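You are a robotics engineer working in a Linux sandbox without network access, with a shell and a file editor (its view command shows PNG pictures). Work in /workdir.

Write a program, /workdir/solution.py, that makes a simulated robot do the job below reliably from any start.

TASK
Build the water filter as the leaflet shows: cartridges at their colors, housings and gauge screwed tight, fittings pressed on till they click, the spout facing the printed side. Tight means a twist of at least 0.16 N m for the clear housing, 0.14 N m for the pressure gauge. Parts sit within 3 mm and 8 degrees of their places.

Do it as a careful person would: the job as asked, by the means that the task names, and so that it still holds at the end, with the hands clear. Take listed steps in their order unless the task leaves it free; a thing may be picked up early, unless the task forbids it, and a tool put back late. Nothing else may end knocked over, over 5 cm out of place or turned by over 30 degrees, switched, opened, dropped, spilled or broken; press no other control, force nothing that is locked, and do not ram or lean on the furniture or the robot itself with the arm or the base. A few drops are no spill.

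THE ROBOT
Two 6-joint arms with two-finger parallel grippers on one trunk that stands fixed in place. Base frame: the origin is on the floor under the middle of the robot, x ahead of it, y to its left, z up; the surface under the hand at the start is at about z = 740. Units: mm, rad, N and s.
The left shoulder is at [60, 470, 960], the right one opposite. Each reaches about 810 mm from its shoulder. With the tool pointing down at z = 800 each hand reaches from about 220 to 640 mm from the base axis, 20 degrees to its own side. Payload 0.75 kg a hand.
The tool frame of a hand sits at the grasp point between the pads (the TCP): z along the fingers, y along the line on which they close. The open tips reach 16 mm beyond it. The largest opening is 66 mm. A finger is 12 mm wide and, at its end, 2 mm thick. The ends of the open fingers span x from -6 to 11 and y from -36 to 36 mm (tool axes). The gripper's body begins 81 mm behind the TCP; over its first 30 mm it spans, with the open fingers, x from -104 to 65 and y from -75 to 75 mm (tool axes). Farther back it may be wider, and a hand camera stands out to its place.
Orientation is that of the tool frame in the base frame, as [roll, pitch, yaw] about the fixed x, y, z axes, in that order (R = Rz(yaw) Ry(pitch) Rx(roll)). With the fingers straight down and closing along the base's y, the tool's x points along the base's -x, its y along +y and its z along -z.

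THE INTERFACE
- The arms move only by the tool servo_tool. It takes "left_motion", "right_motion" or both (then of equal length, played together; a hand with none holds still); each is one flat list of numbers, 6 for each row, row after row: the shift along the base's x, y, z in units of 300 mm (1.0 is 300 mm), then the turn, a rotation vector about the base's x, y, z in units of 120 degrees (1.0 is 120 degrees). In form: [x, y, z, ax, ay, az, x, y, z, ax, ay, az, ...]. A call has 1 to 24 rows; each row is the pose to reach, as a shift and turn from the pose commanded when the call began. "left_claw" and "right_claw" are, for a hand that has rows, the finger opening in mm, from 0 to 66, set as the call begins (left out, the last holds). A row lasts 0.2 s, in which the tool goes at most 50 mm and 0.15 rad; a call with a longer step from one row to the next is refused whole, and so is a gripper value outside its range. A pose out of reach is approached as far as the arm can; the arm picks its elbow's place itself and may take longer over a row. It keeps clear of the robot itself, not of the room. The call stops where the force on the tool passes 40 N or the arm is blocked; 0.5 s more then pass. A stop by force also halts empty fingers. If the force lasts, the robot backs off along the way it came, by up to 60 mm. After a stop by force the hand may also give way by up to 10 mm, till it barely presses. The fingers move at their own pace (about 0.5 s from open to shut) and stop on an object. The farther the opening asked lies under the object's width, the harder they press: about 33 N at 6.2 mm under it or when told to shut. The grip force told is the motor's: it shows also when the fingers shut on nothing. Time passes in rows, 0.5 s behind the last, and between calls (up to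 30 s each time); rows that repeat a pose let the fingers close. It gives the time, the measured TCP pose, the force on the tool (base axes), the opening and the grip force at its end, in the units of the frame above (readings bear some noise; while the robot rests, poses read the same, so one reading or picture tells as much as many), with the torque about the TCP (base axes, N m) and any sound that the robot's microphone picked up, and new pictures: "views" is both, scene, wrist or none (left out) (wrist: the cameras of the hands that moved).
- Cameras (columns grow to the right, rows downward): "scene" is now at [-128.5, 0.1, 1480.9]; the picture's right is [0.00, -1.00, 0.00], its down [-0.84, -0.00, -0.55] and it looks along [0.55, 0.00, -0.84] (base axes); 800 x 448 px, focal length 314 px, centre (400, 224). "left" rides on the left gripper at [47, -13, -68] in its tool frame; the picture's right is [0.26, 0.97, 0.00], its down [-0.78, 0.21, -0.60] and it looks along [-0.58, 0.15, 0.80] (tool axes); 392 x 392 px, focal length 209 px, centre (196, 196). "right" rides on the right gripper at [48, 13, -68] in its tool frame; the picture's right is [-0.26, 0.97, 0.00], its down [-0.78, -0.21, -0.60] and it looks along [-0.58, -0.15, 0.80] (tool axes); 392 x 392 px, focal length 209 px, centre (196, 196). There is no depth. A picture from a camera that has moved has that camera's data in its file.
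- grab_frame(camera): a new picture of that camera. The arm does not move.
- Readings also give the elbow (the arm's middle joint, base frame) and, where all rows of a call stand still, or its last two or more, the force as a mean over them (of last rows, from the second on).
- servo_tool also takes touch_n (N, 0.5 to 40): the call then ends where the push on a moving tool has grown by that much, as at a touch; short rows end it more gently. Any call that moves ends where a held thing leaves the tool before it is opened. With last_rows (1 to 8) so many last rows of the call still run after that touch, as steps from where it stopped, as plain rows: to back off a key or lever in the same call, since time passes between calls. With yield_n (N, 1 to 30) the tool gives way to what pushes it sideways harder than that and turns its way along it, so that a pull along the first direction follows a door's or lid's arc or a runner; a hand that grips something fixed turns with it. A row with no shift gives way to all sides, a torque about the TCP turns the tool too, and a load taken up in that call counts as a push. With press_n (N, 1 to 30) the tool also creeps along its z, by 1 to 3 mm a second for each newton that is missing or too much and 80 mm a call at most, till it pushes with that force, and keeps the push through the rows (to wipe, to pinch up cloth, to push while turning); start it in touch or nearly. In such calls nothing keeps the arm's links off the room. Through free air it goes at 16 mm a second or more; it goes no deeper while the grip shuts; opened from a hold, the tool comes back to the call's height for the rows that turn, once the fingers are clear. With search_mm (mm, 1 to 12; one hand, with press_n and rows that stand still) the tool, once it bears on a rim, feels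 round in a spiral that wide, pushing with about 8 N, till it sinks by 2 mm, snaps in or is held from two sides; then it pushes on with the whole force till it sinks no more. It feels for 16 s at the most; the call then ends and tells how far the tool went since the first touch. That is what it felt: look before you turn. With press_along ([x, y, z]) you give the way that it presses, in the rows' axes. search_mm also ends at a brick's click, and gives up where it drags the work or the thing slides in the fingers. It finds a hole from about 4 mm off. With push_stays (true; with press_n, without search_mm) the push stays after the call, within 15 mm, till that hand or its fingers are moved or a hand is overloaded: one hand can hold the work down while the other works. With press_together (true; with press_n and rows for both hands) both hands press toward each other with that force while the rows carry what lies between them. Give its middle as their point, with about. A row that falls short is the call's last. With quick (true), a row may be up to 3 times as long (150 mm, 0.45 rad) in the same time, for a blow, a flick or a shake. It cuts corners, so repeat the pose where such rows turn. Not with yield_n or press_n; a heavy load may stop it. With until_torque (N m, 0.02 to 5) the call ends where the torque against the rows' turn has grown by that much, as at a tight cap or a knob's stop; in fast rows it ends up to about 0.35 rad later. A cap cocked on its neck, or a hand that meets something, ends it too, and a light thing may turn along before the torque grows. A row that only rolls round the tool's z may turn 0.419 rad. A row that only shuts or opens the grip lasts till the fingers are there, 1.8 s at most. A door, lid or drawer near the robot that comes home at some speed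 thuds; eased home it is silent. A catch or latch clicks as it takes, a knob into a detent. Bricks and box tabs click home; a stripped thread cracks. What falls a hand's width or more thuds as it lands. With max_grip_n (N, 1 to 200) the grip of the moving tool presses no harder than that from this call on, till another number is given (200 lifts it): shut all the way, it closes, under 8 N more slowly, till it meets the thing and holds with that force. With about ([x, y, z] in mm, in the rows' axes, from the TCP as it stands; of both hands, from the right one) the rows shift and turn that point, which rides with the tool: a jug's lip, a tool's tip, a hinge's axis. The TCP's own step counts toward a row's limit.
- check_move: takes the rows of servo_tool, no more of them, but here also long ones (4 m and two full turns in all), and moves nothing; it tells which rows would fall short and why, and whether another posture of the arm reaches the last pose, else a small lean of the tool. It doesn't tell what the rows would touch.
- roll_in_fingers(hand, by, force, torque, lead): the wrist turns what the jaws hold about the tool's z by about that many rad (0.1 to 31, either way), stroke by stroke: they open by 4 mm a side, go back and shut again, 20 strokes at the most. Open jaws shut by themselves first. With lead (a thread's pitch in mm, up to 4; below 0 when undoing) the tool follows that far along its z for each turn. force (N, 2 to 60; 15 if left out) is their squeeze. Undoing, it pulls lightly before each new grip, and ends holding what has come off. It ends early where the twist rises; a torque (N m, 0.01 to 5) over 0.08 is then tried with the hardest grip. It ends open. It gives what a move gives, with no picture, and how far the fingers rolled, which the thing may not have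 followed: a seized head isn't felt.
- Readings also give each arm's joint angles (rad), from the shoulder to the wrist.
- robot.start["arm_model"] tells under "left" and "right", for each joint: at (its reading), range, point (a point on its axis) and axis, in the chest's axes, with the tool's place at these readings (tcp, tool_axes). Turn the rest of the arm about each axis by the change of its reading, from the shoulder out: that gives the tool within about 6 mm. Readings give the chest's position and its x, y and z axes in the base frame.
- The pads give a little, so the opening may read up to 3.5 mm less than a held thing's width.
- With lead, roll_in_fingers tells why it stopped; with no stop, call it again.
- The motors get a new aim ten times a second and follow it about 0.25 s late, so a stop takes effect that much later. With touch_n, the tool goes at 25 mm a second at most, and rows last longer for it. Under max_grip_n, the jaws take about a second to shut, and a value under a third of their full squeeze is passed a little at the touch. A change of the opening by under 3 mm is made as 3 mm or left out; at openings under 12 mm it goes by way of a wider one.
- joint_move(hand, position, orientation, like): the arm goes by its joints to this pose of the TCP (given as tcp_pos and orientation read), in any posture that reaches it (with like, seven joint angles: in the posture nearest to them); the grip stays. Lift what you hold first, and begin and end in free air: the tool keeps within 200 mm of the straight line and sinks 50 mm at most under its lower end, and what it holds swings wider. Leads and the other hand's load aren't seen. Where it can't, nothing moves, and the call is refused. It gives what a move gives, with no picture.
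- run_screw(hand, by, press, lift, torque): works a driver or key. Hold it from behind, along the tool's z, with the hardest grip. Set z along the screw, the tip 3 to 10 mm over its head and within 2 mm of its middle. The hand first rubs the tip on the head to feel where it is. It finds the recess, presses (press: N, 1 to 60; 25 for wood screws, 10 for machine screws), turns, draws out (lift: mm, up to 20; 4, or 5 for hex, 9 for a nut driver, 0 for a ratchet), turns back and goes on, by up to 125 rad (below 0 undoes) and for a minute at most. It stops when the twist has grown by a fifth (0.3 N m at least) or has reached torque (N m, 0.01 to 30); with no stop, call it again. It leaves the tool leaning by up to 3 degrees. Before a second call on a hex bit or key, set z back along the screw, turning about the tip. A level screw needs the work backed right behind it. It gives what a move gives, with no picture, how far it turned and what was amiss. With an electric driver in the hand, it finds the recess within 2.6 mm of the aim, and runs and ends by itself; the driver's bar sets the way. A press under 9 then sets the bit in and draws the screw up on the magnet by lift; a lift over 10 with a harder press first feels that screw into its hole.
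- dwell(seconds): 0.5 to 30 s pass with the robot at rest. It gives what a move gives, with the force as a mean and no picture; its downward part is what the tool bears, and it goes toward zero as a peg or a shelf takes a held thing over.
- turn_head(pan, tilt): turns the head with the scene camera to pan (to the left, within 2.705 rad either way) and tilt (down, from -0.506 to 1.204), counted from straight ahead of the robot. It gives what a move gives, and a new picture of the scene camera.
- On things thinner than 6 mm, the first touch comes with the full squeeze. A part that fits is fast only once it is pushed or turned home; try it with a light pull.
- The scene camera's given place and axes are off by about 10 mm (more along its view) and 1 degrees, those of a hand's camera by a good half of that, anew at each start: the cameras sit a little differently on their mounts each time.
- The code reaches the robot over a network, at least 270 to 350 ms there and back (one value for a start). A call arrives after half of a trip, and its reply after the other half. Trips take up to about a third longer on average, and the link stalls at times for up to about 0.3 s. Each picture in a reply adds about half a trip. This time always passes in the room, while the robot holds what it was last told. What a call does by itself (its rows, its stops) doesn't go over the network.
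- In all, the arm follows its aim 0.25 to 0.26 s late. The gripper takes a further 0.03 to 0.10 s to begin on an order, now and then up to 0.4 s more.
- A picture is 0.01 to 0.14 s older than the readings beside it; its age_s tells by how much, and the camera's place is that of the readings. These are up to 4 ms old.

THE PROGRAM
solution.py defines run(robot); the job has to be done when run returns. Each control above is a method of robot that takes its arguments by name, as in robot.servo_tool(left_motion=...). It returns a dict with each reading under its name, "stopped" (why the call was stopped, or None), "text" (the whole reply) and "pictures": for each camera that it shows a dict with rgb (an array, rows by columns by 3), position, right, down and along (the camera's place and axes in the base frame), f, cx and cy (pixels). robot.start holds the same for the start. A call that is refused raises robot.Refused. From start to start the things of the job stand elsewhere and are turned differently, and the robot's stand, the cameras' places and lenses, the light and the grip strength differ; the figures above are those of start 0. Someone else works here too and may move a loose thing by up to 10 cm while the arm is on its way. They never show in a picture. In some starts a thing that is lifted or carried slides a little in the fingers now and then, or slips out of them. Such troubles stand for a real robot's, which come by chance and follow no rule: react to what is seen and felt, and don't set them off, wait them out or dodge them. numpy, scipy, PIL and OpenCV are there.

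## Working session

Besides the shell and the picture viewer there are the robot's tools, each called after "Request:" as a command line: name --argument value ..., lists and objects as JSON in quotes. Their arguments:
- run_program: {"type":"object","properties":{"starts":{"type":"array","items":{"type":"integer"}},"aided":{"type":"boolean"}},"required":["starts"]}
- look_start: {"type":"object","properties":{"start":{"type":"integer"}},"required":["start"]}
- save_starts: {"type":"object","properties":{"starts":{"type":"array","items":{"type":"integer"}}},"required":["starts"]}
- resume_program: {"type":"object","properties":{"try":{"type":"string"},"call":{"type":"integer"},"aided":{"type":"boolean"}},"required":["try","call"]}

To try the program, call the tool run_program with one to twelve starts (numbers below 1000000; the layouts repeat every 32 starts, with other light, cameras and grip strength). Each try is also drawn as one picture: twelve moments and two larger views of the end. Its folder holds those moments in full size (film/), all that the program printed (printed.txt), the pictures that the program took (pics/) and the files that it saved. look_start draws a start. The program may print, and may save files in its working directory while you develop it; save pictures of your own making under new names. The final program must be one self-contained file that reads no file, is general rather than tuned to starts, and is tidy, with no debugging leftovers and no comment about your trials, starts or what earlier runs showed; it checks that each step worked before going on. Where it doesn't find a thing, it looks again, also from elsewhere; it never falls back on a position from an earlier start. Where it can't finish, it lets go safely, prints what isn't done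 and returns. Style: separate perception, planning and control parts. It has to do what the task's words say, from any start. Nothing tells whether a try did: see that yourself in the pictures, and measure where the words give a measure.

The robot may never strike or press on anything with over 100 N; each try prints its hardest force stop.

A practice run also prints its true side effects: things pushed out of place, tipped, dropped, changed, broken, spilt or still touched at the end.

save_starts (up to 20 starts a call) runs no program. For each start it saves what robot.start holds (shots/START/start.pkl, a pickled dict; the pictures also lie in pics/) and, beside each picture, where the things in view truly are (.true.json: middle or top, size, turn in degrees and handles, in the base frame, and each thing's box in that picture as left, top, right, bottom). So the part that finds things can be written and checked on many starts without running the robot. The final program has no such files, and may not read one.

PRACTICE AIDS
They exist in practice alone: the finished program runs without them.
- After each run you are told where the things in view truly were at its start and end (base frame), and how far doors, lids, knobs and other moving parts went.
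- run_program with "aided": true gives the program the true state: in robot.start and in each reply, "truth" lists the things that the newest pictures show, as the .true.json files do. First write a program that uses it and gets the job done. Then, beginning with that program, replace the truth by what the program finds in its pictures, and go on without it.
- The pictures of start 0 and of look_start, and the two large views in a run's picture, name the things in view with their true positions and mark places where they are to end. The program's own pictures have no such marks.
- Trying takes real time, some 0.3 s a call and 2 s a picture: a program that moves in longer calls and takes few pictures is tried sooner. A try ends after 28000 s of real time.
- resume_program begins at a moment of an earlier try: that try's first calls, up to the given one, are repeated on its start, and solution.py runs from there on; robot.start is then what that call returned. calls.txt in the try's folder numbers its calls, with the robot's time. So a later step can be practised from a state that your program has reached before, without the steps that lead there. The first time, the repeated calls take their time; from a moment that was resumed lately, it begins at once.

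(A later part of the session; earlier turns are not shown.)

View /workdir/v/a.png

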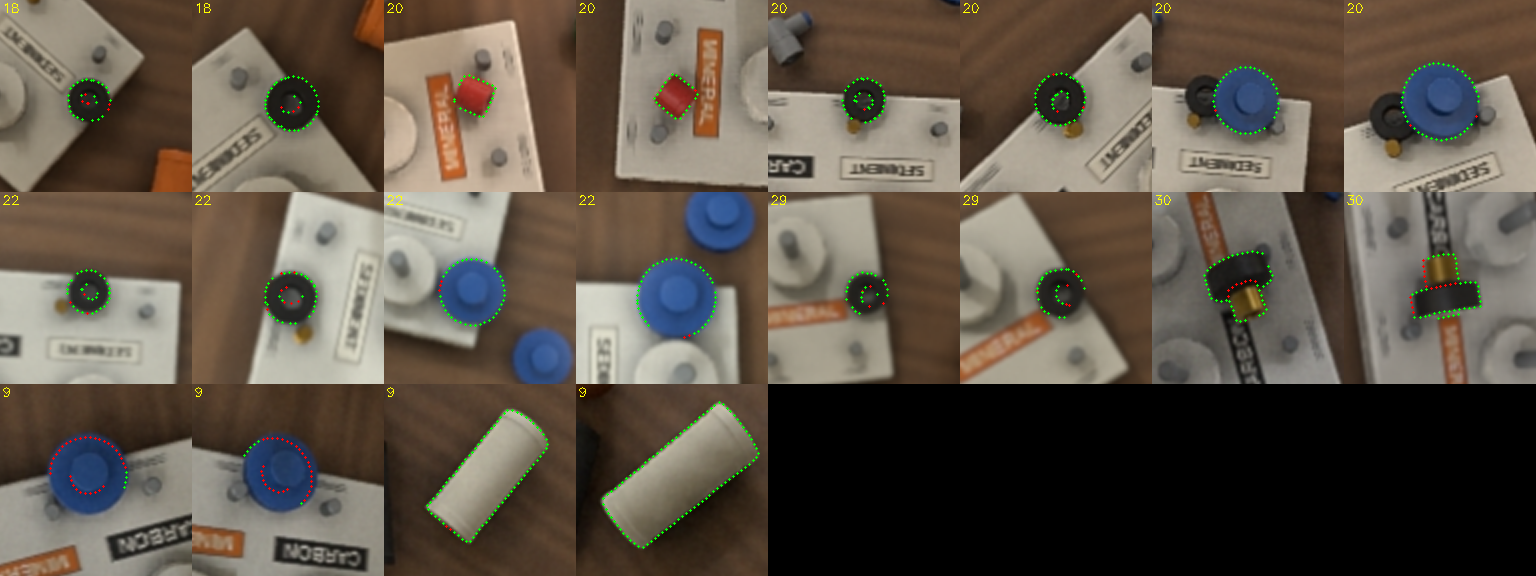

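```bash
cd /workdir; wc -l src/*.py; cat src/50_job.py
```

```text
   115 src/00_geometry.py
   147 src/10_models.py
   186 src/12_parts.py
   353 src/20_view.py
    91 src/22_calibration.py
   307 src/24_world.py
   142 src/30_space.py
   340 src/32_planner.py
   276 src/40_control.py
   536 src/50_job.py
  2493 total


# ============================================================================================= job

PARKED = {hand: solve_arm(rot_z(side * 50 * DEG) @ pose(280, 0, 130) @ rot_y(np.pi)) for hand, side in zip(HANDS, (1, -1))}
SCREW_TORQUE = 0.36
# How deep a part has to be on before it is let go (mm), and how hard it is pushed to get there (N).
ENGAGEMENT = {SEAL: (12, 4), CAP: (2, 4), GAUGE: (4.5, 8), HOUSING: (98, 6), **{kind: (10, 6) for kind in CARTRIDGES}}
SCREW_GRIPS = {GAUGE: (PLATE_TOP + 37, 52.0), HOUSING: (PLATE_TOP + 125, MAX_OPENING)}


@dataclass
class Load:
    """A part in a hand, with its pose in the tool frame."""
    arm: Arm
    thing: Thing
    grasp: Grasp
    held: np.ndarray

    @property
    def pose(self):
        return self.arm.tool @ self.held

    @property
    def mouth(self):
        return self.held[:3, 3]

    def tool_for(self, part_pose):
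        return part_pose @ inverse(self.held)

    def is_held(self):
        return -0.25 * self.grasp.width - 2 < self.arm.width - self.grasp.width < 4 and self.arm.width > 2.5


class Job:
    """Surveys the table, brings the base within reach and works through the leaflet, checking each step."""

    def __init__(self, robot):
        self.link = Link(robot)
        self.world = World(robot.start)
        self.planner = Planner(self.world)
        self.arms = {hand: Arm(self.link, hand, self.world.calibration) for hand in HANDS}
        self.places = leaflet_steps()

    def run(self):
        if self.persist(self.survey, 3):
            self.persist(self.position_base, 5)
            for place in self.places:
                self.link.clicked = False
                if not self.persist(lambda: self.advance(place), 10) and place.part is None:
                    break
        self.recover()
        left = [str(place) for place in self.places if not place.done]
        print('Not done, or not surely: ' + ', '.join(left) if left else 'The filter is built.')

    def persist(self, step, mishaps):
        """Repeats a step until it tells that its aim is reached; False if that fails too often."""
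        self.planner.restlessness = 0.0
        for _ in range(mishaps + 14):
            try:
                if step():
                    return True
            except Mishap as mishap:
                print('Mishap:', mishap)
                self.planner.restlessness += 0.5
                self.recover()
                mishaps -= 1
                if not mishaps:
                    break
        return False

    def recover(self):
        """Lets go, draws both hands back and parks them."""
        for arm in self.arms.values():
            try:
                if not self.is_parked(arm):
                    arm.relax()
                    arm.open(min(arm.width + 12, MAX_OPENING))
                    arm.line(backed(arm.tool, 30))
            except Mishap as mishap:
                print('Could not draw back:', mishap)
            try:
                self.park(arm)
            except Mishap as mishap:
                print('Could not park:', mishap)

    # ---- getting about and looking

    def travel(self, arm, goal, opening=None, load=None):
        """Moves over everything to a posture, empty (setting the opening) or with a load."""
        if load is None:
            way = self.planner.route(arm.hand, arm.q, goal, self.planner.relief(), max(opening or 0, arm.width))
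        else:
            way = self.planner.route(arm.hand, arm.q, goal, self.planner.relief(load.thing), arm.width,
                                     carry(load.held, load.thing.kind.skin))
        if way is None:
            raise Mishap('there is no free way')
        arm.follow(way, claw=opening)

    @staticmethod
    def is_parked(arm):
        return np.abs(arm.q - PARKED[arm.hand]).max() < 0.1

    def park(self, arm):
        if not self.is_parked(arm):
            self.travel(arm, PARKED[arm.hand])
            arm.resync()

    def use(self, hand):
        """The arm of this hand, once the other is out of its way."""
        self.park(self.arms[HANDS[hand == HANDS[0]]])
        return self.arms[hand]

    def look(self, arm):
        return self.world.view(arm.photograph(), arm.hand)

    def look_from(self, hand, q):
        self.travel(self.use(hand), q, MAX_OPENING)
        return self.look(self.arms[hand])

    def look_at_base(self, arm):
        view = self.look(arm)
        if not self.world.find_base(view):
            raise Mishap('the base is not where it was')
        return view

    def overview(self):
        for arm in self.arms.values():
            self.park(arm)
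        view = self.world.view(self.link.overview(), 'scene')
        self.world.find_base(view)
        self.world.review(view)
        return view

    def survey(self):
        """Finds furniture, base and parts, and calibrates both arms by looking at the base."""
        world = self.world
        for arm in self.arms.values():
            self.park(arm)
        overview = self.link.overview()
        world.find_furniture(world.view(overview, 'scene'))
        if not world.find_base(world.view(overview, 'scene')):
            raise Mishap('the base is not in sight')
        world.review(world.view(overview, 'scene'))
        readings = {hand: [] for hand in HANDS}
        for hand in HANDS:
            for q in self.planner.calibration_postures(hand, self.planner.relief(), 6):
                self.travel(self.use(hand), q, MAX_OPENING)
                readings[hand].append(self.arms[hand].photograph())
        if min(world.calibrate(overview, readings).values()) < 4:
            raise Mishap('too few good views of the base')
        for thing in world.loose():
            thing.pose = None
        world.find_furniture(world.view(overview, 'scene'))
        world.review(world.view(overview, 'scene'))
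        for hand in HANDS:
            for reading in readings[hand]:
                world.inspect(world.view(reading, hand))
        return True

    def take_stock(self):
        """Checks where all loose parts are, and searches the table with the hands' cameras while one is missing."""
        world, overview = self.world, self.overview()
        self.confirm(overview)
        for side, (x, y) in product((1, -1), ((620, 380), (620, 110), (330, 110), (330, 380))):
            found = world.missing() and self.planner.overlook(np.array([x, side * y, TABLE_Z]))
            if found:
                view = self.look_from(*found)
                world.inspect(view)
                world.discover(view, (x, side * y), 260)
                self.confirm()
        if world.missing():
            world.refuted.clear()
            world.tumbled = True

    def confirm(self, overview=None):
        """Looks closely at each part that has only been guessed; for a wrong guess the overview may offer another."""
        world = self.world
        for _ in range(3 + len(world.doubtful())):
            for thing in world.doubtful()[:1]:
                found = self.planner.overlook(thing.pose[:3, 3], (230, 330)) or self.planner.overlook(thing.pose[:3, 3])
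                view = found and self.look_from(*found)
                if view and world.refine(view, thing, UNCONFIRMED):
                    world.inspect(view)
                else:
                    world.disprove(thing)
                    if overview:
                        world.discover(overview, *WORK_AREA)
        for thing in world.doubtful():
            thing.pose = None

    # ---- picking and putting

    def plan(self, things, place, clearing):
        """The part that is easiest to move, and its move."""
        postures = {hand: arm.q for hand, arm in self.arms.items()}
        moves = [(thing, self.planner.transfer(thing, place, postures, clearing)) for thing in things]
        return min([item for item in moves if item[1] is not None], key=lambda item: item[1].cost, default=(None, None))

    def scout(self, thing, move):
        """Looks at a part from nearby."""
        world = self.world
        lookout = self.planner.lookout(move.hand, thing.pose @ move.turn @ move.grasp.tool, thing)
        found = self.planner.overlook(thing.pose[:3, 3], (230, 330)) if lookout is None else (move.hand, lookout)
        if found is not None:
            view = self.look_from(*found)
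            if not (world.refine(view, thing, thing.doubt) or world.refine(view, thing, 60)):
                thing.doubt = UNCONFIRMED
                raise Mishap(f'the {thing.kind.name} is not where it was')
            world.inspect(view)

    def close_on(self, arm, T, grasp):
        """Goes in from hovering and grips."""
        arm.settle(raised(backed(T, HOVER), 4), PAD, 1.0, 4)
        arm.line(raised(T, 4), 6)
        if arm.glide(T, PAD) > 2.5:
            raise Mishap('the fingers met something')
        arm.settle(T, PAD, 0.9, 3)
        arm.grip(grasp.force)

    def pick(self, thing, move):
        arm, grasp, before = self.use(move.hand), move.grasp, thing.pose
        self.travel(arm, arm.posture(raised(backed(before @ move.turn @ grasp.tool, HOVER), 4)), grasp.opening)
        if not self.world.refine(self.look(arm), thing, 5) or (np.abs(between(before, thing.pose)) > np.repeat((12, 0.25), 3)).any():
            thing.doubt = UNCONFIRMED
            raise Mishap(f'the {thing.kind.name} is not where it was')
        T = thing.pose @ move.turn @ grasp.tool
        self.close_on(arm, T, grasp)
        off = between(arm.tool @ pose(*PAD), T @ pose(*PAD)) * (1, 0, 1, 0, 1, not thing.kind.round)
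        load = Load(arm, thing, grasp, pose(*PAD) @ twist(off) @ pose(*-PAD) @ inverse(grasp.tool))
        if not load.is_held():
            thing.doubt = UNCONFIRMED
            raise Mishap(f'the fingers missed the {thing.kind.name}')
        return load

    def check_load(self, load, view):
        """Makes sure that the part is still held, and measures how it sits in the fingers if the view shows that."""
        if not load.is_held():
            raise Mishap(f'the {load.thing.kind.name} slipped away')
        load.thing.pose = load.pose
        fit = self.world.measure_held(view, load.thing, load.arm.tool @ pose(*PAD))
        if fit is not None:
            load.thing.pose, load.held = fit.pose, inverse(load.arm.tool) @ fit.pose

    def put_down(self, load, target, rest):
        arm, thing = load.arm, load.thing
        self.travel(arm, arm.posture(raised(load.tool_for(target), 20)), load=load)
        self.check_load(load, self.look(arm))
        T = load.tool_for(target)
        arm.line(raised(T, 6), 5)
        arm.settle(raised(T, 6), PAD, 1.2, 4)
        arm.glide(raised(T, -2), PAD, 2.5, 3)
        spot = load.pose @ inverse(thing.kind.rests[rest])
        thing.pose, thing.rest, thing.doubt = on_table(*spot[:2, 3], heading(spot)) @ thing.kind.rests[rest], rest, 5.0
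        self.let_go(arm, load.grasp.opening)

    @staticmethod
    def let_go(arm, opening):
        arm.relax()
        arm.open(opening)
        arm.line(backed(arm.tool, HOVER), 8)

    def shift(self, things, place, clearing=None, depth=2):
        """Moves one of the parts one step toward its place, or else something that keeps the hands from them."""
        thing, move = self.plan(things, place, clearing)
        if move is not None:
            self.scout(thing, move)
            thing, move = self.plan([thing], place, clearing)
        if move is None:
            for thing in things if depth else []:
                obstacle, base = self.planner.obstacle(thing), clearing.base if clearing else self.world.base.pose
                if obstacle is not None:
                    area = [(drum(170, 0, 1, 'mask'), thing.spot)] + (clearing.pieces if clearing else built(base, self.places))
                    return self.shift([obstacle], self.place_of(obstacle), Clearing(area, base), depth - 1)
            raise Mishap(f'no hand can take the {place.kind.name}')
        load = self.pick(thing, move)
        try:
            if move.rest is None:
                self.insert(load, place, inverse(self.world.base.pose @ place.mount(place.release)) @ move.target)
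            else:
                self.put_down(load, move.target, move.rest)
        except Mishap:
            if thing.mount is None:
                self.get_rid_of(load)
            raise

    def get_rid_of(self, load):
        """After a mishap, puts down what the hand still holds; a part that is not put down has to be looked for."""
        arm, thing = load.arm, load.thing
        for _ in range(3):
            refuge = load.is_held() and self.planner.refuge(arm.hand, arm.q, thing, load.held, load.grasp.opening)
            try:
                if refuge:
                    return self.put_down(load, *refuge)
            except Mishap as mishap:
                print('Mishap:', mishap)
                self.planner.restlessness += 0.5
        thing.pose, self.world.tumbled = None, True

    # ---- the base

    def position_base(self):
        """Drags the base to where the hands can work on it and makes room around it; tells whether all stands well."""
        self.take_stock()
        drags = ((way, blockers, self.planner.base_grasp(way, blockers)) for way, blockers in self.planner.base_drags(self.places))
        way, blockers, hold = next((drag for drag in drags if drag[2] is not None), ([self.world.base.pose], [], None))
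        blockers += self.planner.hemmed_in(way[-1], self.places)
        if blockers:
            area = [(BASE.solids[0], T) for T in way] + built(way[-1], self.places)
            self.shift(blockers[:1], self.place_of(blockers[0]), Clearing(area, way[-1]))
        elif hold is not None:
            self.drag(way, *hold)
        return hold is None and not blockers

    def place_of(self, thing):
        return next(place for place in self.places if place.kind is thing.kind and place.part is None)

    def drag(self, way, hand, grasp):
        world, arm = self.world, self.use(hand)
        self.travel(arm, arm.posture(raised(backed(world.base.pose @ grasp.tool, HOVER), 4)), MAX_OPENING)
        self.look_at_base(arm)
        if length(between(way[0], world.base.pose)[:2]) > 10:
            raise Mishap('the base is not where it was')
        self.close_on(arm, world.base.pose @ grasp.tool, grasp)
        held = inverse(arm.tool) @ world.base.pose
        if abs(arm.width - grasp.width) > 5:
            raise Mishap('the fingers missed the base')
        try:
            arm.haul([blend(A, B, share) @ inverse(held) for A, B in zip(way, way[1:]) for share in (0.5, 1)])
        finally:
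            world.move_base(8, 5, arm.tool @ held)
        self.let_go(arm, MAX_OPENING)

    # ---- building

    def advance(self, place):
        """Does the next thing that the place needs; tells whether it is done."""
        place.fixed |= place.fixing == 'press' and self.link.clicked
        if place.part is None:
            self.fetch(place)
        elif not place.seen:
            self.verify(place)
        elif place.fixing == 'press':
            self.press_with_fingertips(place)
        else:
            self.screw(place)
        return place.done

    def fetch(self, place):
        """Moves a part toward its place; one that is caught askew comes first."""
        self.take_stock()
        things = self.world.loose(place.kind)
        if not things:
            raise Mishap(f'no {place.kind.name} is in sight')
        self.shift([thing for thing in things if thing.rest is None] or things, place)

    def opening_of(self, place, view=None):
        """The pose of a part that just meets its place; a cartridge that it goes over is measured first."""
        T = self.world.base.pose @ place.mount(place.entry)
        if place.kind in (CAP, HOUSING):
            under = next(other.part for other in self.places if other.xy == place.xy and other.kind in CARTRIDGES)
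            if view is not None and place.kind is CAP:
                self.world.measure(view, under, spread((0.3, 0.3, 0.3), (1, 1, 0.01)))
            T[:2, 3] = carry(under.pose, (0, 0, under.kind.height))[:2]
        return T

    def insert(self, load, place, turn):
        """Brings the part onto its port or post, presses a fitting on, and lets go."""
        arm = load.arm
        self.travel(arm, arm.posture(raised(load.tool_for(self.opening_of(place) @ turn), 15)), load=load)
        for offset in ((0, 0), (0, 0), (0, 0), (1.5, 0), (-1.5, 0), (0, 1.5), (0, -1.5)):
            T = pose(*offset) @ load.tool_for(self.opening_of(place, self.look_with(load)) @ turn)
            if length(arm.error(T, load.mouth)[:2]) > 12:
                self.travel(arm, arm.posture(raised(T, 15)), load=load)
            elif self.engage(load, place, turn, T):
                break
        else:
            raise Mishap(f'the {place} does not go on')
        place.part, load.thing.mount = load.thing, place.seat
        self.world.move_base(0, 0)
        if place.kind is SPOUT:
            self.true_up(load, place)
        if place.fixing == 'press':
            self.press(arm, load.mouth, 30, 32)
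        self.let_go(arm, load.grasp.opening)

    def true_up(self, load, place):
        """The hand's camera can't see how the spout is turned in the fingers: lets go, looks, grips it again and turns it."""
        world, arm, grasp, thing = self.world, load.arm, load.grasp, load.thing
        for _ in range(4):
            self.let_go(arm, grasp.opening)
            if not world.measure(self.look_at_base(arm), thing, spread((0.6, 0.6, 0.6), (1, 1, 7))):
                raise Mishap(f'the {place} does not stand on its port')
            error = between(thing.mount, place.seat)[5]
            self.close_on(arm, world.base.pose @ place.seat @ rot_z(-error) @ grasp.tool, grasp)
            arm.settle(arm.tool @ inverse(grasp.tool) @ rot_z(error) @ grasp.tool, load.mouth, 0.4, 5)
            if abs(error) < 2.5 * DEG or self.link.clicked:
                return

    def engage(self, load, place, turn, T):
        """Lowers the part, which meets its place with the tool at T. If it does not go on, lifts it and gives False."""
        arm, (depth, push) = load.arm, ENGAGEMENT.get(place.kind, (6, 9))
        arm.line(raised(T, 12), 5)
        arm.settle(raised(T, 12), load.mouth, 1.5, 3)
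        if arm.enter(T, load.mouth, 4, push) < 2:
            if place.release < place.entry - 4:
                T = load.tool_for(self.world.base.pose @ place.mount(place.release) @ turn)
                arm.glide(T, load.mouth, 5 if place.kind is HOUSING else 3, push)
            if self.link.clicked:
                return True
            self.look_with(load)
            if load.pose[2, 3] < TABLE_Z + place.entry - depth:
                return True
        arm.line(raised(arm.tool, max(0, place.entry + TABLE_Z + 15 - load.pose[2, 3])), 6)
        return False

    def look_with(self, load):
        """Measures the base, and the part in the hand."""
        load.thing.pose = load.pose
        view = self.look_at_base(load.arm)
        self.check_load(load, view)
        return view

    def views_of(self, point):
        """Pictures of a point of the base: from the hand that is at work there, then from elsewhere."""
        yield from [self.look(arm) for arm in self.arms.values() if not self.is_parked(arm)]
        for glance in self.planner.glances(point):
            yield self.look_from(*glance)

    def verify(self, place):
        """Makes sure by sight that the part sits on its place. If it is seen askew or elsewhere, it is loose again."""
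        world, thing, views = self.world, place.part, []
        for view in filter(world.find_base, self.views_of(carry(world.base.pose @ place.seat, (0, 0, thing.kind.height / 2)))):
            place.seen = world.sits(view, place)
            if place.seen:
                return
            views.append(view)
        if views and not place.fixed:
            fit = max((world.caught(view, place) for view in views), key=lambda fit: fit.share)
            thing.pose = thing.mount = None
            if fit.share > thing.kind.least_share + 0.2:
                thing.pose, thing.rest, thing.doubt = fit.pose, None, 3.0
            else:
                world.tumbled = True
                self.take_stock()
            if thing.pose is not None:
                place.part = None
        if place.part is not None:
            thing.pose, thing.mount = world.base.pose @ place.seat, place.seat
        raise Mishap(f'the {place} does not sit well')

    def press(self, arm, point, most, most_read=np.inf):
        """Pushes down ever harder until it clicks, or the hand slides. A leaning hand pushes a little along itself."""
        q, start = arm.q, arm.tool
        for force in np.arange(6, most + 1, 3):
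            if self.link.clicked or length(arm.error(start, point)[:3]) > 8 or length(arm.read('ft_force')) > most_read:
                break
            try:
                arm.send([arm.strain(q, force * np.r_[0.4 * start[:2, 2], -1], point)] * 2)
            except Overload:
                break

    def press_with_fingertips(self, place):
        thing, (tools, opening) = place.part, pushes_of(place.kind)
        found = self.planner.best_pose(thing.pose @ tools, opening, self.planner.relief(thing), lean_weight=3.0)
        if found is None:
            raise Mishap(f'no hand reaches the {place}')
        arm, relative = self.use(found[0]), inverse(self.world.base.pose) @ found[1]
        self.travel(arm, arm.posture(raised(backed(found[1], HOVER), 8)), opening)
        self.look_at_base(arm)
        T = self.world.base.pose @ relative
        arm.settle(raised(backed(T, HOVER), 8), FINGERTIP, 1.0, 4)
        arm.line(raised(T, 8), 6)
        place.seen = False
        arm.enter(T, FINGERTIP, 6, 4)
        arm.grip(200)
        self.press(arm, FINGERTIP, 39)
        arm.relax()
        arm.open(opening)
        arm.line(raised(arm.tool, 4))
        arm.line(backed(arm.tool, HOVER), 8)
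        if not self.link.clicked:
            raise Mishap(f'the {place} does not click')

    def screw(self, place):
        """Turns the part on, stroke by stroke, until it is tight."""
        world, thing = self.world, place.part
        height, opening = SCREW_GRIPS[thing.kind]
        found = self.planner.screwing(carry(world.base.pose, (*place.xy, height)), opening, self.planner.relief(thing))
        if found is None:
            raise Mishap(f'no hand can turn the {place}')
        arm, first, last = self.use(found[0]), *found[1:]

        def stance(z, roll):
            return np.r_[arm.posture(pose(*carry(world.base.pose, (*place.xy, z))) @ rot_y(np.pi))[:5], roll]

        def bear_down(force):
            arm.send([arm.strain(stance(arm.tool[2, 3] - TABLE_Z, arm.q[5]), (0, 0, -force), TCP)])

        self.travel(arm, stance(height + HOVER, first), opening)
        self.look_at_base(arm)
        T = world.calibration.tool(arm.hand, stance(height, first))
        arm.settle(raised(T, HOVER), TCP, 1.0, 4)
        place.seen = False
        arm.line(T, 6)
        for _ in range(int(5.5 * 2 * np.pi / (last - first)) + 2):
            arm.settle(T, TCP)
            arm.grip(20)
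            if abs(arm.width - 2 * thing.kind.radius) > 5:
                raise Mishap(f'the fingers missed the {place}')
            while arm.q[5] < last - 0.1:
                bear_down(3)
                if not arm.roll(min(60 * DEG, last - arm.q[5]), 0.15, until_torque=0.15):
                    bear_down(8)
                    place.fixed = self.tighten(arm)
                    if place.fixed:
                        arm.open(opening)
                        arm.line(raised(T @ rot_z(arm.q[5] - first), HOVER), 8)
                        return
            arm.relax()
            arm.open(opening)
            arm.roll(first - arm.command[5], 0.39)
        raise Mishap(f'the {place} does not get tight')

    @staticmethod
    def tighten(arm):
        """Raises the twist well over what counts as tight; False if the part just turns on."""
        start = arm.q[5]
        arm.grip(200)
        while arm.twisting() < SCREW_TORQUE and arm.q[5] < min(start + 20 * DEG, JOINT_HIGH[5] - 4 * DEG):
            arm.roll((SCREW_TORQUE - arm.twisting()) / STIFFNESS[5] + 0.4 * DEG, 0.02)
        return arm.twisting() > 0.75 * SCREW_TORQUE


def run(robot):
    Job(robot).run()
```

```bash
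cd /workdir; cat src/24_world.py
```

```text
UNCONFIRMED = 25.0
WORK_AREA = (500, 50), 700
SLIPS = [(pivot, sag) for sag in (0, 6) for pivot in (0, 6, -6, 14, -14, 24, -24, 36, -36)]


class World:
    """What is known of the table and the things on it."""

    def __init__(self, start):
        self.calibration = Calibration(start)
        self.table = Thing(TABLE)
        self.leaflet = Thing(LEAFLET)
        self.base = Thing(BASE)
        self.parts = [Thing(kind) for kind in PARTS]
        self.refuted = []
        self.tumbled = False
        self.wood = {}

    def loose(self, kind=None):
        return [thing for thing in self.parts if thing.mount is None and thing.pose is not None and kind in (None, thing.kind)]

    def missing(self, kind=None):
        return [thing for thing in self.parts if thing.pose is None and kind in (None, thing.kind)]

    def doubtful(self):
        return [thing for thing in self.loose() if thing.doubt >= UNCONFIRMED]

    def pieces(self, without=()):
        things = [self.base, self.leaflet, *self.parts]
        return [piece for thing in things if thing.pose is not None and thing not in without for piece in thing.pieces]

    def lies_on_table(self, points, margin):
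        return (np.abs(carry(inverse(self.table.pose), points)[..., :2]) < TABLE.vertices.max(0)[:2] - margin).all(-1)

    def view(self, reading, camera):
        """The picture of a reading, with the camera's true pose and the table's colour in it."""
        picture, screens = reading['pictures'][camera], [(PLATFORM, np.eye(4))]
        if camera in HANDS:
            q = joint_reading(reading, camera)
            screens += [(solid, self.calibration.tool(camera, q)) for solid in finger_solids(reading[camera + '_gripper_width'])]
            view = View(picture, lambda: self.calibration.camera(camera, q), screens)
        else:
            view = View(picture, lambda: self.calibration.scene_camera(picture), screens)
        view.ignore(view.mask(screens, 2))
        top = self.table.pieces if self.table.pose is not None else [(box((350, 700), (-450, 450), (-1, 0), 'wood'), on_table(0, 0))]
        bare = view.mask(top) & ~view.mask(screens + self.pieces(), 4)
        if bare.sum() > 15000 or camera not in self.wood:
            self.wood[camera] = np.median(view.colours[bare if bare.any() else view.cover > 0], 0)
        view.wood = self.wood[camera]
        return view

    # ---- furniture, base and calibration

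    def find_furniture(self, view):
        """Finds the leaflet and the table in an overview."""
        flat = spread((40, 40, 0.1), (0.01, 0.01, 5))
        found = view.search(LEAFLET, (730, 50), 300, yaws=np.arange(-40, 41, 4) * DEG)
        self.leaflet.pose = view.fit(LEAFLET.solids, found[0][2], flat).pose
        _, spot = max((view.slide(TABLE, 0, on_table(610, 0, yaw), 50) for yaw in np.arange(-20, 21, 2) * DEG),
                      key=lambda item: item[0])
        self.table.pose = view.fit(TABLE.solids, spot, flat, self.leaflet.pieces + view.screens,
                                   reaches=(24, 16, 10, 5, 3)).pose

    def move_base(self, shift, turn, spot=None):
        """The base may have moved by about that much (mm, degrees), maybe to a known spot."""
        self.calibration.loosen_base(shift, turn, spot)
        self.base.pose = self.calibration.base
        for thing in self.parts:
            if thing.mount is not None:
                thing.pose = self.base.pose @ thing.mount

    def observe_base(self, view, least_share, **options):
        fit = self.calibration.observe(view, BASE.solids, lambda: inverse(view.locate()) @ self.calibration.base,
                                       spread(0.3, 0.1), least_share, others=self.pieces([self.base]) + view.screens, **options)
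        self.move_base(0, 0)
        return fit is not None

    def search_base(self, view, centre, radius, yaws=None):
        """The spot at which the base, with what is built on it, fits the picture best."""
        mounted = [solid.moved(thing.mount) for thing in self.parts if thing.mount is not None for solid in thing.kind.solids]
        built = Kind(BASE.name, BASE.solids + mounted, round=False)
        spots = [spot @ turn for _, _, spot in view.search(built, centre, radius, yaws=yaws)[:4]
                 for turn in [np.eye(4)] + [rot_z(np.pi)] * (yaws is None)]
        fits = [view.fit(built.solids, spot, spread((10, 10, 3), (1, 1, 4)), view.screens) for spot in spots]
        best = max(fits, key=lambda fit: fit.share, default=None)
        return None if best is None else on_table(*best.pose[:2, 3], heading(best.pose))

    def find_base(self, view):
        """Measures the base where it is believed to be; failing that, searches the picture for it."""
        if self.base.pose is not None:
            self.move_base(1, 0.4)
            if self.observe_base(view, 0.7, tries=3):
                return True
        before = self.calibration.state.copy(), self.calibration.covariance.copy()
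        spot = self.search_base(view, (450, 50) if self.base.pose is None else self.base.pose[:2, 3], 200)
        if spot is None:
            return False
        self.move_base(10, 4, spot)
        if self.observe_base(view, 0.6, tries=3):
            return True
        self.calibration.state, self.calibration.covariance = before
        self.move_base(0, 0)
        return False

    def calibrate(self, overview, readings):
        """Learns the errors of arms and cameras from an overview and each hand's pictures; tells how many were of use."""
        calibration, used = self.calibration, {}
        for rough in (True, False):
            calibration.forget()
            self.observe_base(self.view(overview, 'scene'), 0.6)
            for hand, series in readings.items():
                view = self.view(series[0], hand)
                view.image = np.mean([self.view(reading, hand).image for reading in series], 0)
                calibration.observe(view, finger_solids(series[0][hand + '_gripper_width']),
                                    lambda: inverse(calibration.mount(hand)), spread(0.1, 0.15), 0.6,
                                    reaches=(20, 14, 10, 6, 4, 2.5), tries=12, enough=0.95)
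            for hand, series in readings.items():
                used[hand] = 0
                for reading in series:
                    view = self.view(reading, hand)
                    found = view.search(BASE, self.base.pose[:2, 3], 50,
                                        yaws=heading(self.base.pose) + np.array([-5, 0, 5]) * DEG) if rough else []
                    used[hand] += self.observe_base(view, 0.78, start=found[0][2] if found else None, tries=8,
                                                    reaches=(14, 10, 6, 4, 2.5) if rough else (5, 3, 2))
        return used

    # ---- parts

    def may_lie(self, kind, point):
        """Whether such a part may be at this point: on the table, within reach, not under the leaflet, not disproved."""
        x, y, _ = carry(inverse(self.leaflet.pose), point)
        return (self.lies_on_table(point, 5) and (x < 15 or abs(y) > 205)
                and min(length(point[:2] - shoulder[:2, 3]) for shoulder in SHOULDER.values()) < 790
                and not any(kind is other and length(point[:2] - xy) < 25 for other, xy in self.refuted))

    def discover(self, view, centre, radius):
        """Looks for the parts whose places are not known, among the pixels that nothing else explains."""
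        cover = view.cover.copy()
        view.ignore(view.mask(self.pieces(), 1))
        for least in (0.62, 0.45, 0.33):
            for kind in dict.fromkeys(thing.kind for thing in self.missing()):
                for thing in self.missing(kind):
                    found = view.search(kind, centre, radius, None, self.tumbled, lambda point: self.may_lie(kind, point))
                    if not found or found[0][0] < least:
                        break
                    _, thing.rest, spot = found[0]
                    thing.pose, thing.doubt = spot @ kind.rests[thing.rest], UNCONFIRMED
                    view.ignore(view.mask(thing.pieces, 1))
        view.restore(cover)

    def disprove(self, thing):
        """The part is not where it was believed to be."""
        if thing.doubt >= UNCONFIRMED:
            self.refuted.append((thing.kind, thing.spot[:2, 3]))
        thing.pose = None

    def exposure(self, view, thing):
        """The share of the thing that the view should show."""
        points = carry(thing.pose, thing.kind.vertices[::7] * 0.9 + 0.1 * thing.kind.vertices.mean(0))
        pieces = [(solid, view.local(T)) for solid, T in thing.pieces + view.screens + self.pieces([thing])]
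        pixels = view.pixel(points)
        return np.mean(view.contains(pixels, 3) & (view.first_hits(pieces, pixels) < len(thing.pieces)))

    def review(self, view):
        """Checks in an overview that the loose parts are still in their places, and looks for those that are not."""
        gone = [thing for thing in self.loose() if thing.rest is not None and self.exposure(view, thing) > 0.8
                and view.slide(thing.kind, thing.rest, thing.spot, 4)[0] < thing.kind.least_score(thing.rest)
                and self.fit_resting(view, thing, thing.rest, thing.spot).share < thing.kind.least_share + 0.2]
        for thing in gone:
            thing.pose = None
        self.discover(view, *WORK_AREA)

    def inspect(self, view, reach=380):
        """Measures the loose parts that a hand's camera sees well and that are not known as exactly yet."""
        for thing in self.loose():
            distance = length(view.camera[:3, 3] - thing.pose[:3, 3])
            if distance < min(reach, 120 * thing.doubt) and self.exposure(view, thing) > 0.8:
                self.refine(view, thing, thing.doubt)

    def right_end(self, view, thing, T):
        """1 if the end that faces the camera looks as it should with the part at T, -1 if like the other one, else 0."""
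        kind, sight = thing.kind, carry(inverse(T), view.camera[:3, 3])
        if not (self.tumbled and kind.hollow) or abs(sight[2]) < 0.4 * length(sight):
            return 0
        angles, z = np.linspace(0, 2 * np.pi, 16, endpoint=False), kind.solids[0].vertices[:, 2].max() * (sight[2] > 0)
        pixels = view.pixel(carry(T, [(r * np.cos(a), r * np.sin(a), z) for r in kind.hollow[:2] for a in angles]))
        pieces = [(solid, view.local(place)) for solid, place in [(kind.solids[0], T)] + self.pieces([thing]) + view.screens]
        seen = (view.contains(pixels) & (view.first_hits(pieces, pixels) == 0)).reshape(2, -1).all(0)
        if seen.sum() < 6:
            return 0
        first, second = view.colours[tuple(np.rint(pixels).clip(0, view.size - 1).astype(int).T[::-1])][:, 0].reshape(2, -1)
        return 1 if (np.mean((second - first)[seen]) > kind.hollow[2]) == (sight[2] < 0) else -1

    def fit(self, views, thing, solids, expected, covariance, **options):
        others = self.pieces([thing])
        return fit_outline([(view, others + view.screens) for view in views], solids, expected, covariance, **options)

    def fit_resting(self, view, thing, rest, spot):
        """The spot of a thing that rests on the table, by its outline."""
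        resting = thing.kind.rests[rest]
        turns = len(thing.kind.yaws(resting)) > 1
        return self.fit([view], thing, [solid.moved(resting) for solid in thing.kind.look(rest)], spot,
                        spread((5, 5, 0.3), (0.3, 0.3, 12 if turns else 0.01)), tries=2)

    def refine(self, view, thing, radius):
        """Finds the thing near where it is believed to be and measures it; the poorer its colours, the plainer its outline."""
        if thing.rest is None:
            return self.measure(view, thing, spread(1.5, 3))
        kind, cover = thing.kind, view.cover.copy()
        view.ignore(view.mask([(solid, T) for solid, T in self.pieces([thing])
                               if length(carry(T, solid.vertices.mean(0))[:2] - thing.spot[:2, 3]) > 10], 1))
        score, spot = view.slide(kind, thing.rest, thing.spot, 4)
        found = [(score, thing.rest, spot)]
        if radius >= UNCONFIRMED:
            found = view.search(kind, thing.spot[:2, 3], radius, tumbled=self.tumbled)[:6]
        found = [item for item in found if item[0] > max(kind.least_score(item[1]), found[0][0] - 0.12)]
        view.restore(cover)
        fits = [(score, rest, self.fit_resting(view, thing, rest, spot))
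                for score, rest, spot in found + [(score, thing.rest, thing.spot)]]
        fits = [(score + fit.share - 0.05 * (rest != thing.rest), rest, fit.pose) for score, rest, fit in fits if fit.points >= 12
                and fit.share >= kind.least_share + np.clip(kind.least_score(rest) - score, -0.12, 0.12)]
        if not fits:
            return False
        _, rest, spot = max(fits, key=lambda item: item[0])
        if self.right_end(view, thing, spot @ kind.rests[rest]) < 0:
            rest, spot = (2, 1, 0)[rest], spot @ rot_z(np.pi)
            spot = self.fit_resting(view, thing, rest, spot).pose
        thing.pose, thing.rest = on_table(*spot[:2, 3], heading(spot)) @ kind.rests[rest], rest
        thing.doubt = length(view.camera[:3, 3] - spot[:3, 3]) / 150
        return True

    def askew(self, views, thing, point, seeds=()):
        """The best fit of a part that lies anyhow near a point or near one of the seed poses."""
        kind, dice = thing.kind, np.random.default_rng(0)
        solids, centred = kind.look(not seeds), pose(*-kind.middle)
        for view in views:
            view.discount(self.pieces([thing]))
        turns = [rot_z(yaw) @ rest for rest in kind.rests for yaw in kind.yaws(rest)[::1 + (kind.height > 50)]]
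        turns = [frame(turn[:3, :3], point) for turn in turns] + [pose(*point) @ twist(np.r_[0, 0, 0, turn])
                                                                  for turn in dice.normal(0, 1.3, (40, 3))]
        guesses = [match_in_space(views, solids, turn @ centred, kind.middle, 70) for turn in turns]
        for blur in (18, 12, 7):
            guesses = sorted(guesses, key=lambda item: -item[0])[:8]
            guesses += [match_in_space(views, solids, T @ pose(*kind.middle) @ twist(np.r_[0, 0, 0, turn]) @ centred, kind.middle, 12)
                        for _, T in guesses for turn in dice.normal(0, blur * DEG, (5, 3))]
        for view in views:
            view.restore(view.cover)
        doubt = covariance_at(centred, spread(4, (12, 12, 0.01 if kind.round else 12)))
        fits = [self.fit(views, thing, solids, T, doubt)
                for T in [T for _, T in sorted(guesses, key=lambda item: -item[0])[:10]] + list(seeds)]
        fits = [fit for fit in fits if carry(fit.pose, kind.vertices)[:, 2].min() > TABLE_Z - 3]
        return max(fits, key=lambda fit: fit.share * min(1, fit.points / 40), default=Fit(None, None, 0.0, 0))

    def identify(self, views, thing, point, seeds=()):
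        """Finds a tumbled part near a point: resting on the table if that explains all views, or else askew."""
        kind, resting = thing.kind, 0.0
        if thing.pose is not None and self.refine(views[0], thing, UNCONFIRMED):
            resting = self.fit(views, thing, kind.look(thing.rest), thing.pose, spread(0.7, 0.7)).share
        if resting < kind.least_share + 0.25:
            fit = self.askew(views, thing, point, seeds)
            if fit.points >= 30 and fit.share > max(resting, kind.least_share) + 0.1:
                wrong = sum(self.right_end(view, thing, fit.pose) for view in views) < 0
                thing.pose, thing.rest, thing.doubt = kind.flipped(fit.pose) if wrong else fit.pose, None, 3.0
                return True
        return resting >= kind.least_share - 0.1

    def measure(self, view, thing, covariance):
        """Measures a part on the base by its outline; False if it is not about where expected."""
        fit = self.fit([view], thing, thing.kind.solids, thing.pose, covariance, tries=4)
        if fit.share < thing.kind.least_share or fit.points < 12:
            return False
        thing.pose = fit.pose
        if thing.mount is not None:
            thing.mount = inverse(self.base.pose) @ fit.pose
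        return True

    def sits(self, view, place):
        """Whether the view shows the part on its seat."""
        thing = place.part
        thing.pose, thing.mount = self.base.pose @ place.seat, place.seat
        if not self.measure(view, thing, spread((0.6, 0.6, 2), (2, 2, 0.01 if thing.kind.round else 5))):
            return False
        error = between(place.seat, thing.mount)
        return (length(error[:2]) < 2.5 and abs(error[2]) < (5 if place.fixing and not place.fixed else 2.5)
                and length(error[3:]) < 7 * DEG)

    def caught(self, views, place):
        """Looks for a part that hangs too high or askew on its place, or lies beside it."""
        seeds = [self.base.pose @ place.mount(z) @ twist(np.r_[0, 0, 0, tilt, 0] * DEG)
                 for z in np.arange(place.entry + 2, place.lodge, -8) for tilt in ((0, 0), (14, 0), (-14, 0), (0, 14), (0, -14))]
        return self.identify(views, place.part, carry(self.base.pose @ place.seat, place.kind.middle), seeds)

    def measure_held(self, view, thing, pads):
        """The pose of a part in the fingers; that it slid or pivoted is believed only if that fits clearly better."""
        held, solids = inverse(pads) @ thing.pose, thing.kind.solids
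        best = self.fit([view], thing, solids, thing.pose, covariance_at(held, spread((0.8, 0.3, 0.8), (0.5, 0.7, 1))))
        to_beat, points = best.share + 0.1, 0.9 * best.points
        for pivot, sag in SLIPS:
            if to_beat > 0.97:
                break
            fit = self.fit([view], thing, solids, raised(pads, -sag) @ rot_y(pivot * DEG) @ held,
                           covariance_at(held, spread((2, 0.3, 2.5), (0.7, 4, 2))), reaches=(12, 8, 5, 3, 2.5))
            if fit.share > to_beat and fit.points > points:
                best, to_beat, points = fit, fit.share + 0.02, 0.9 * fit.points
        return best if best.share >= thing.kind.least_share and best.points >= 12 else None
```

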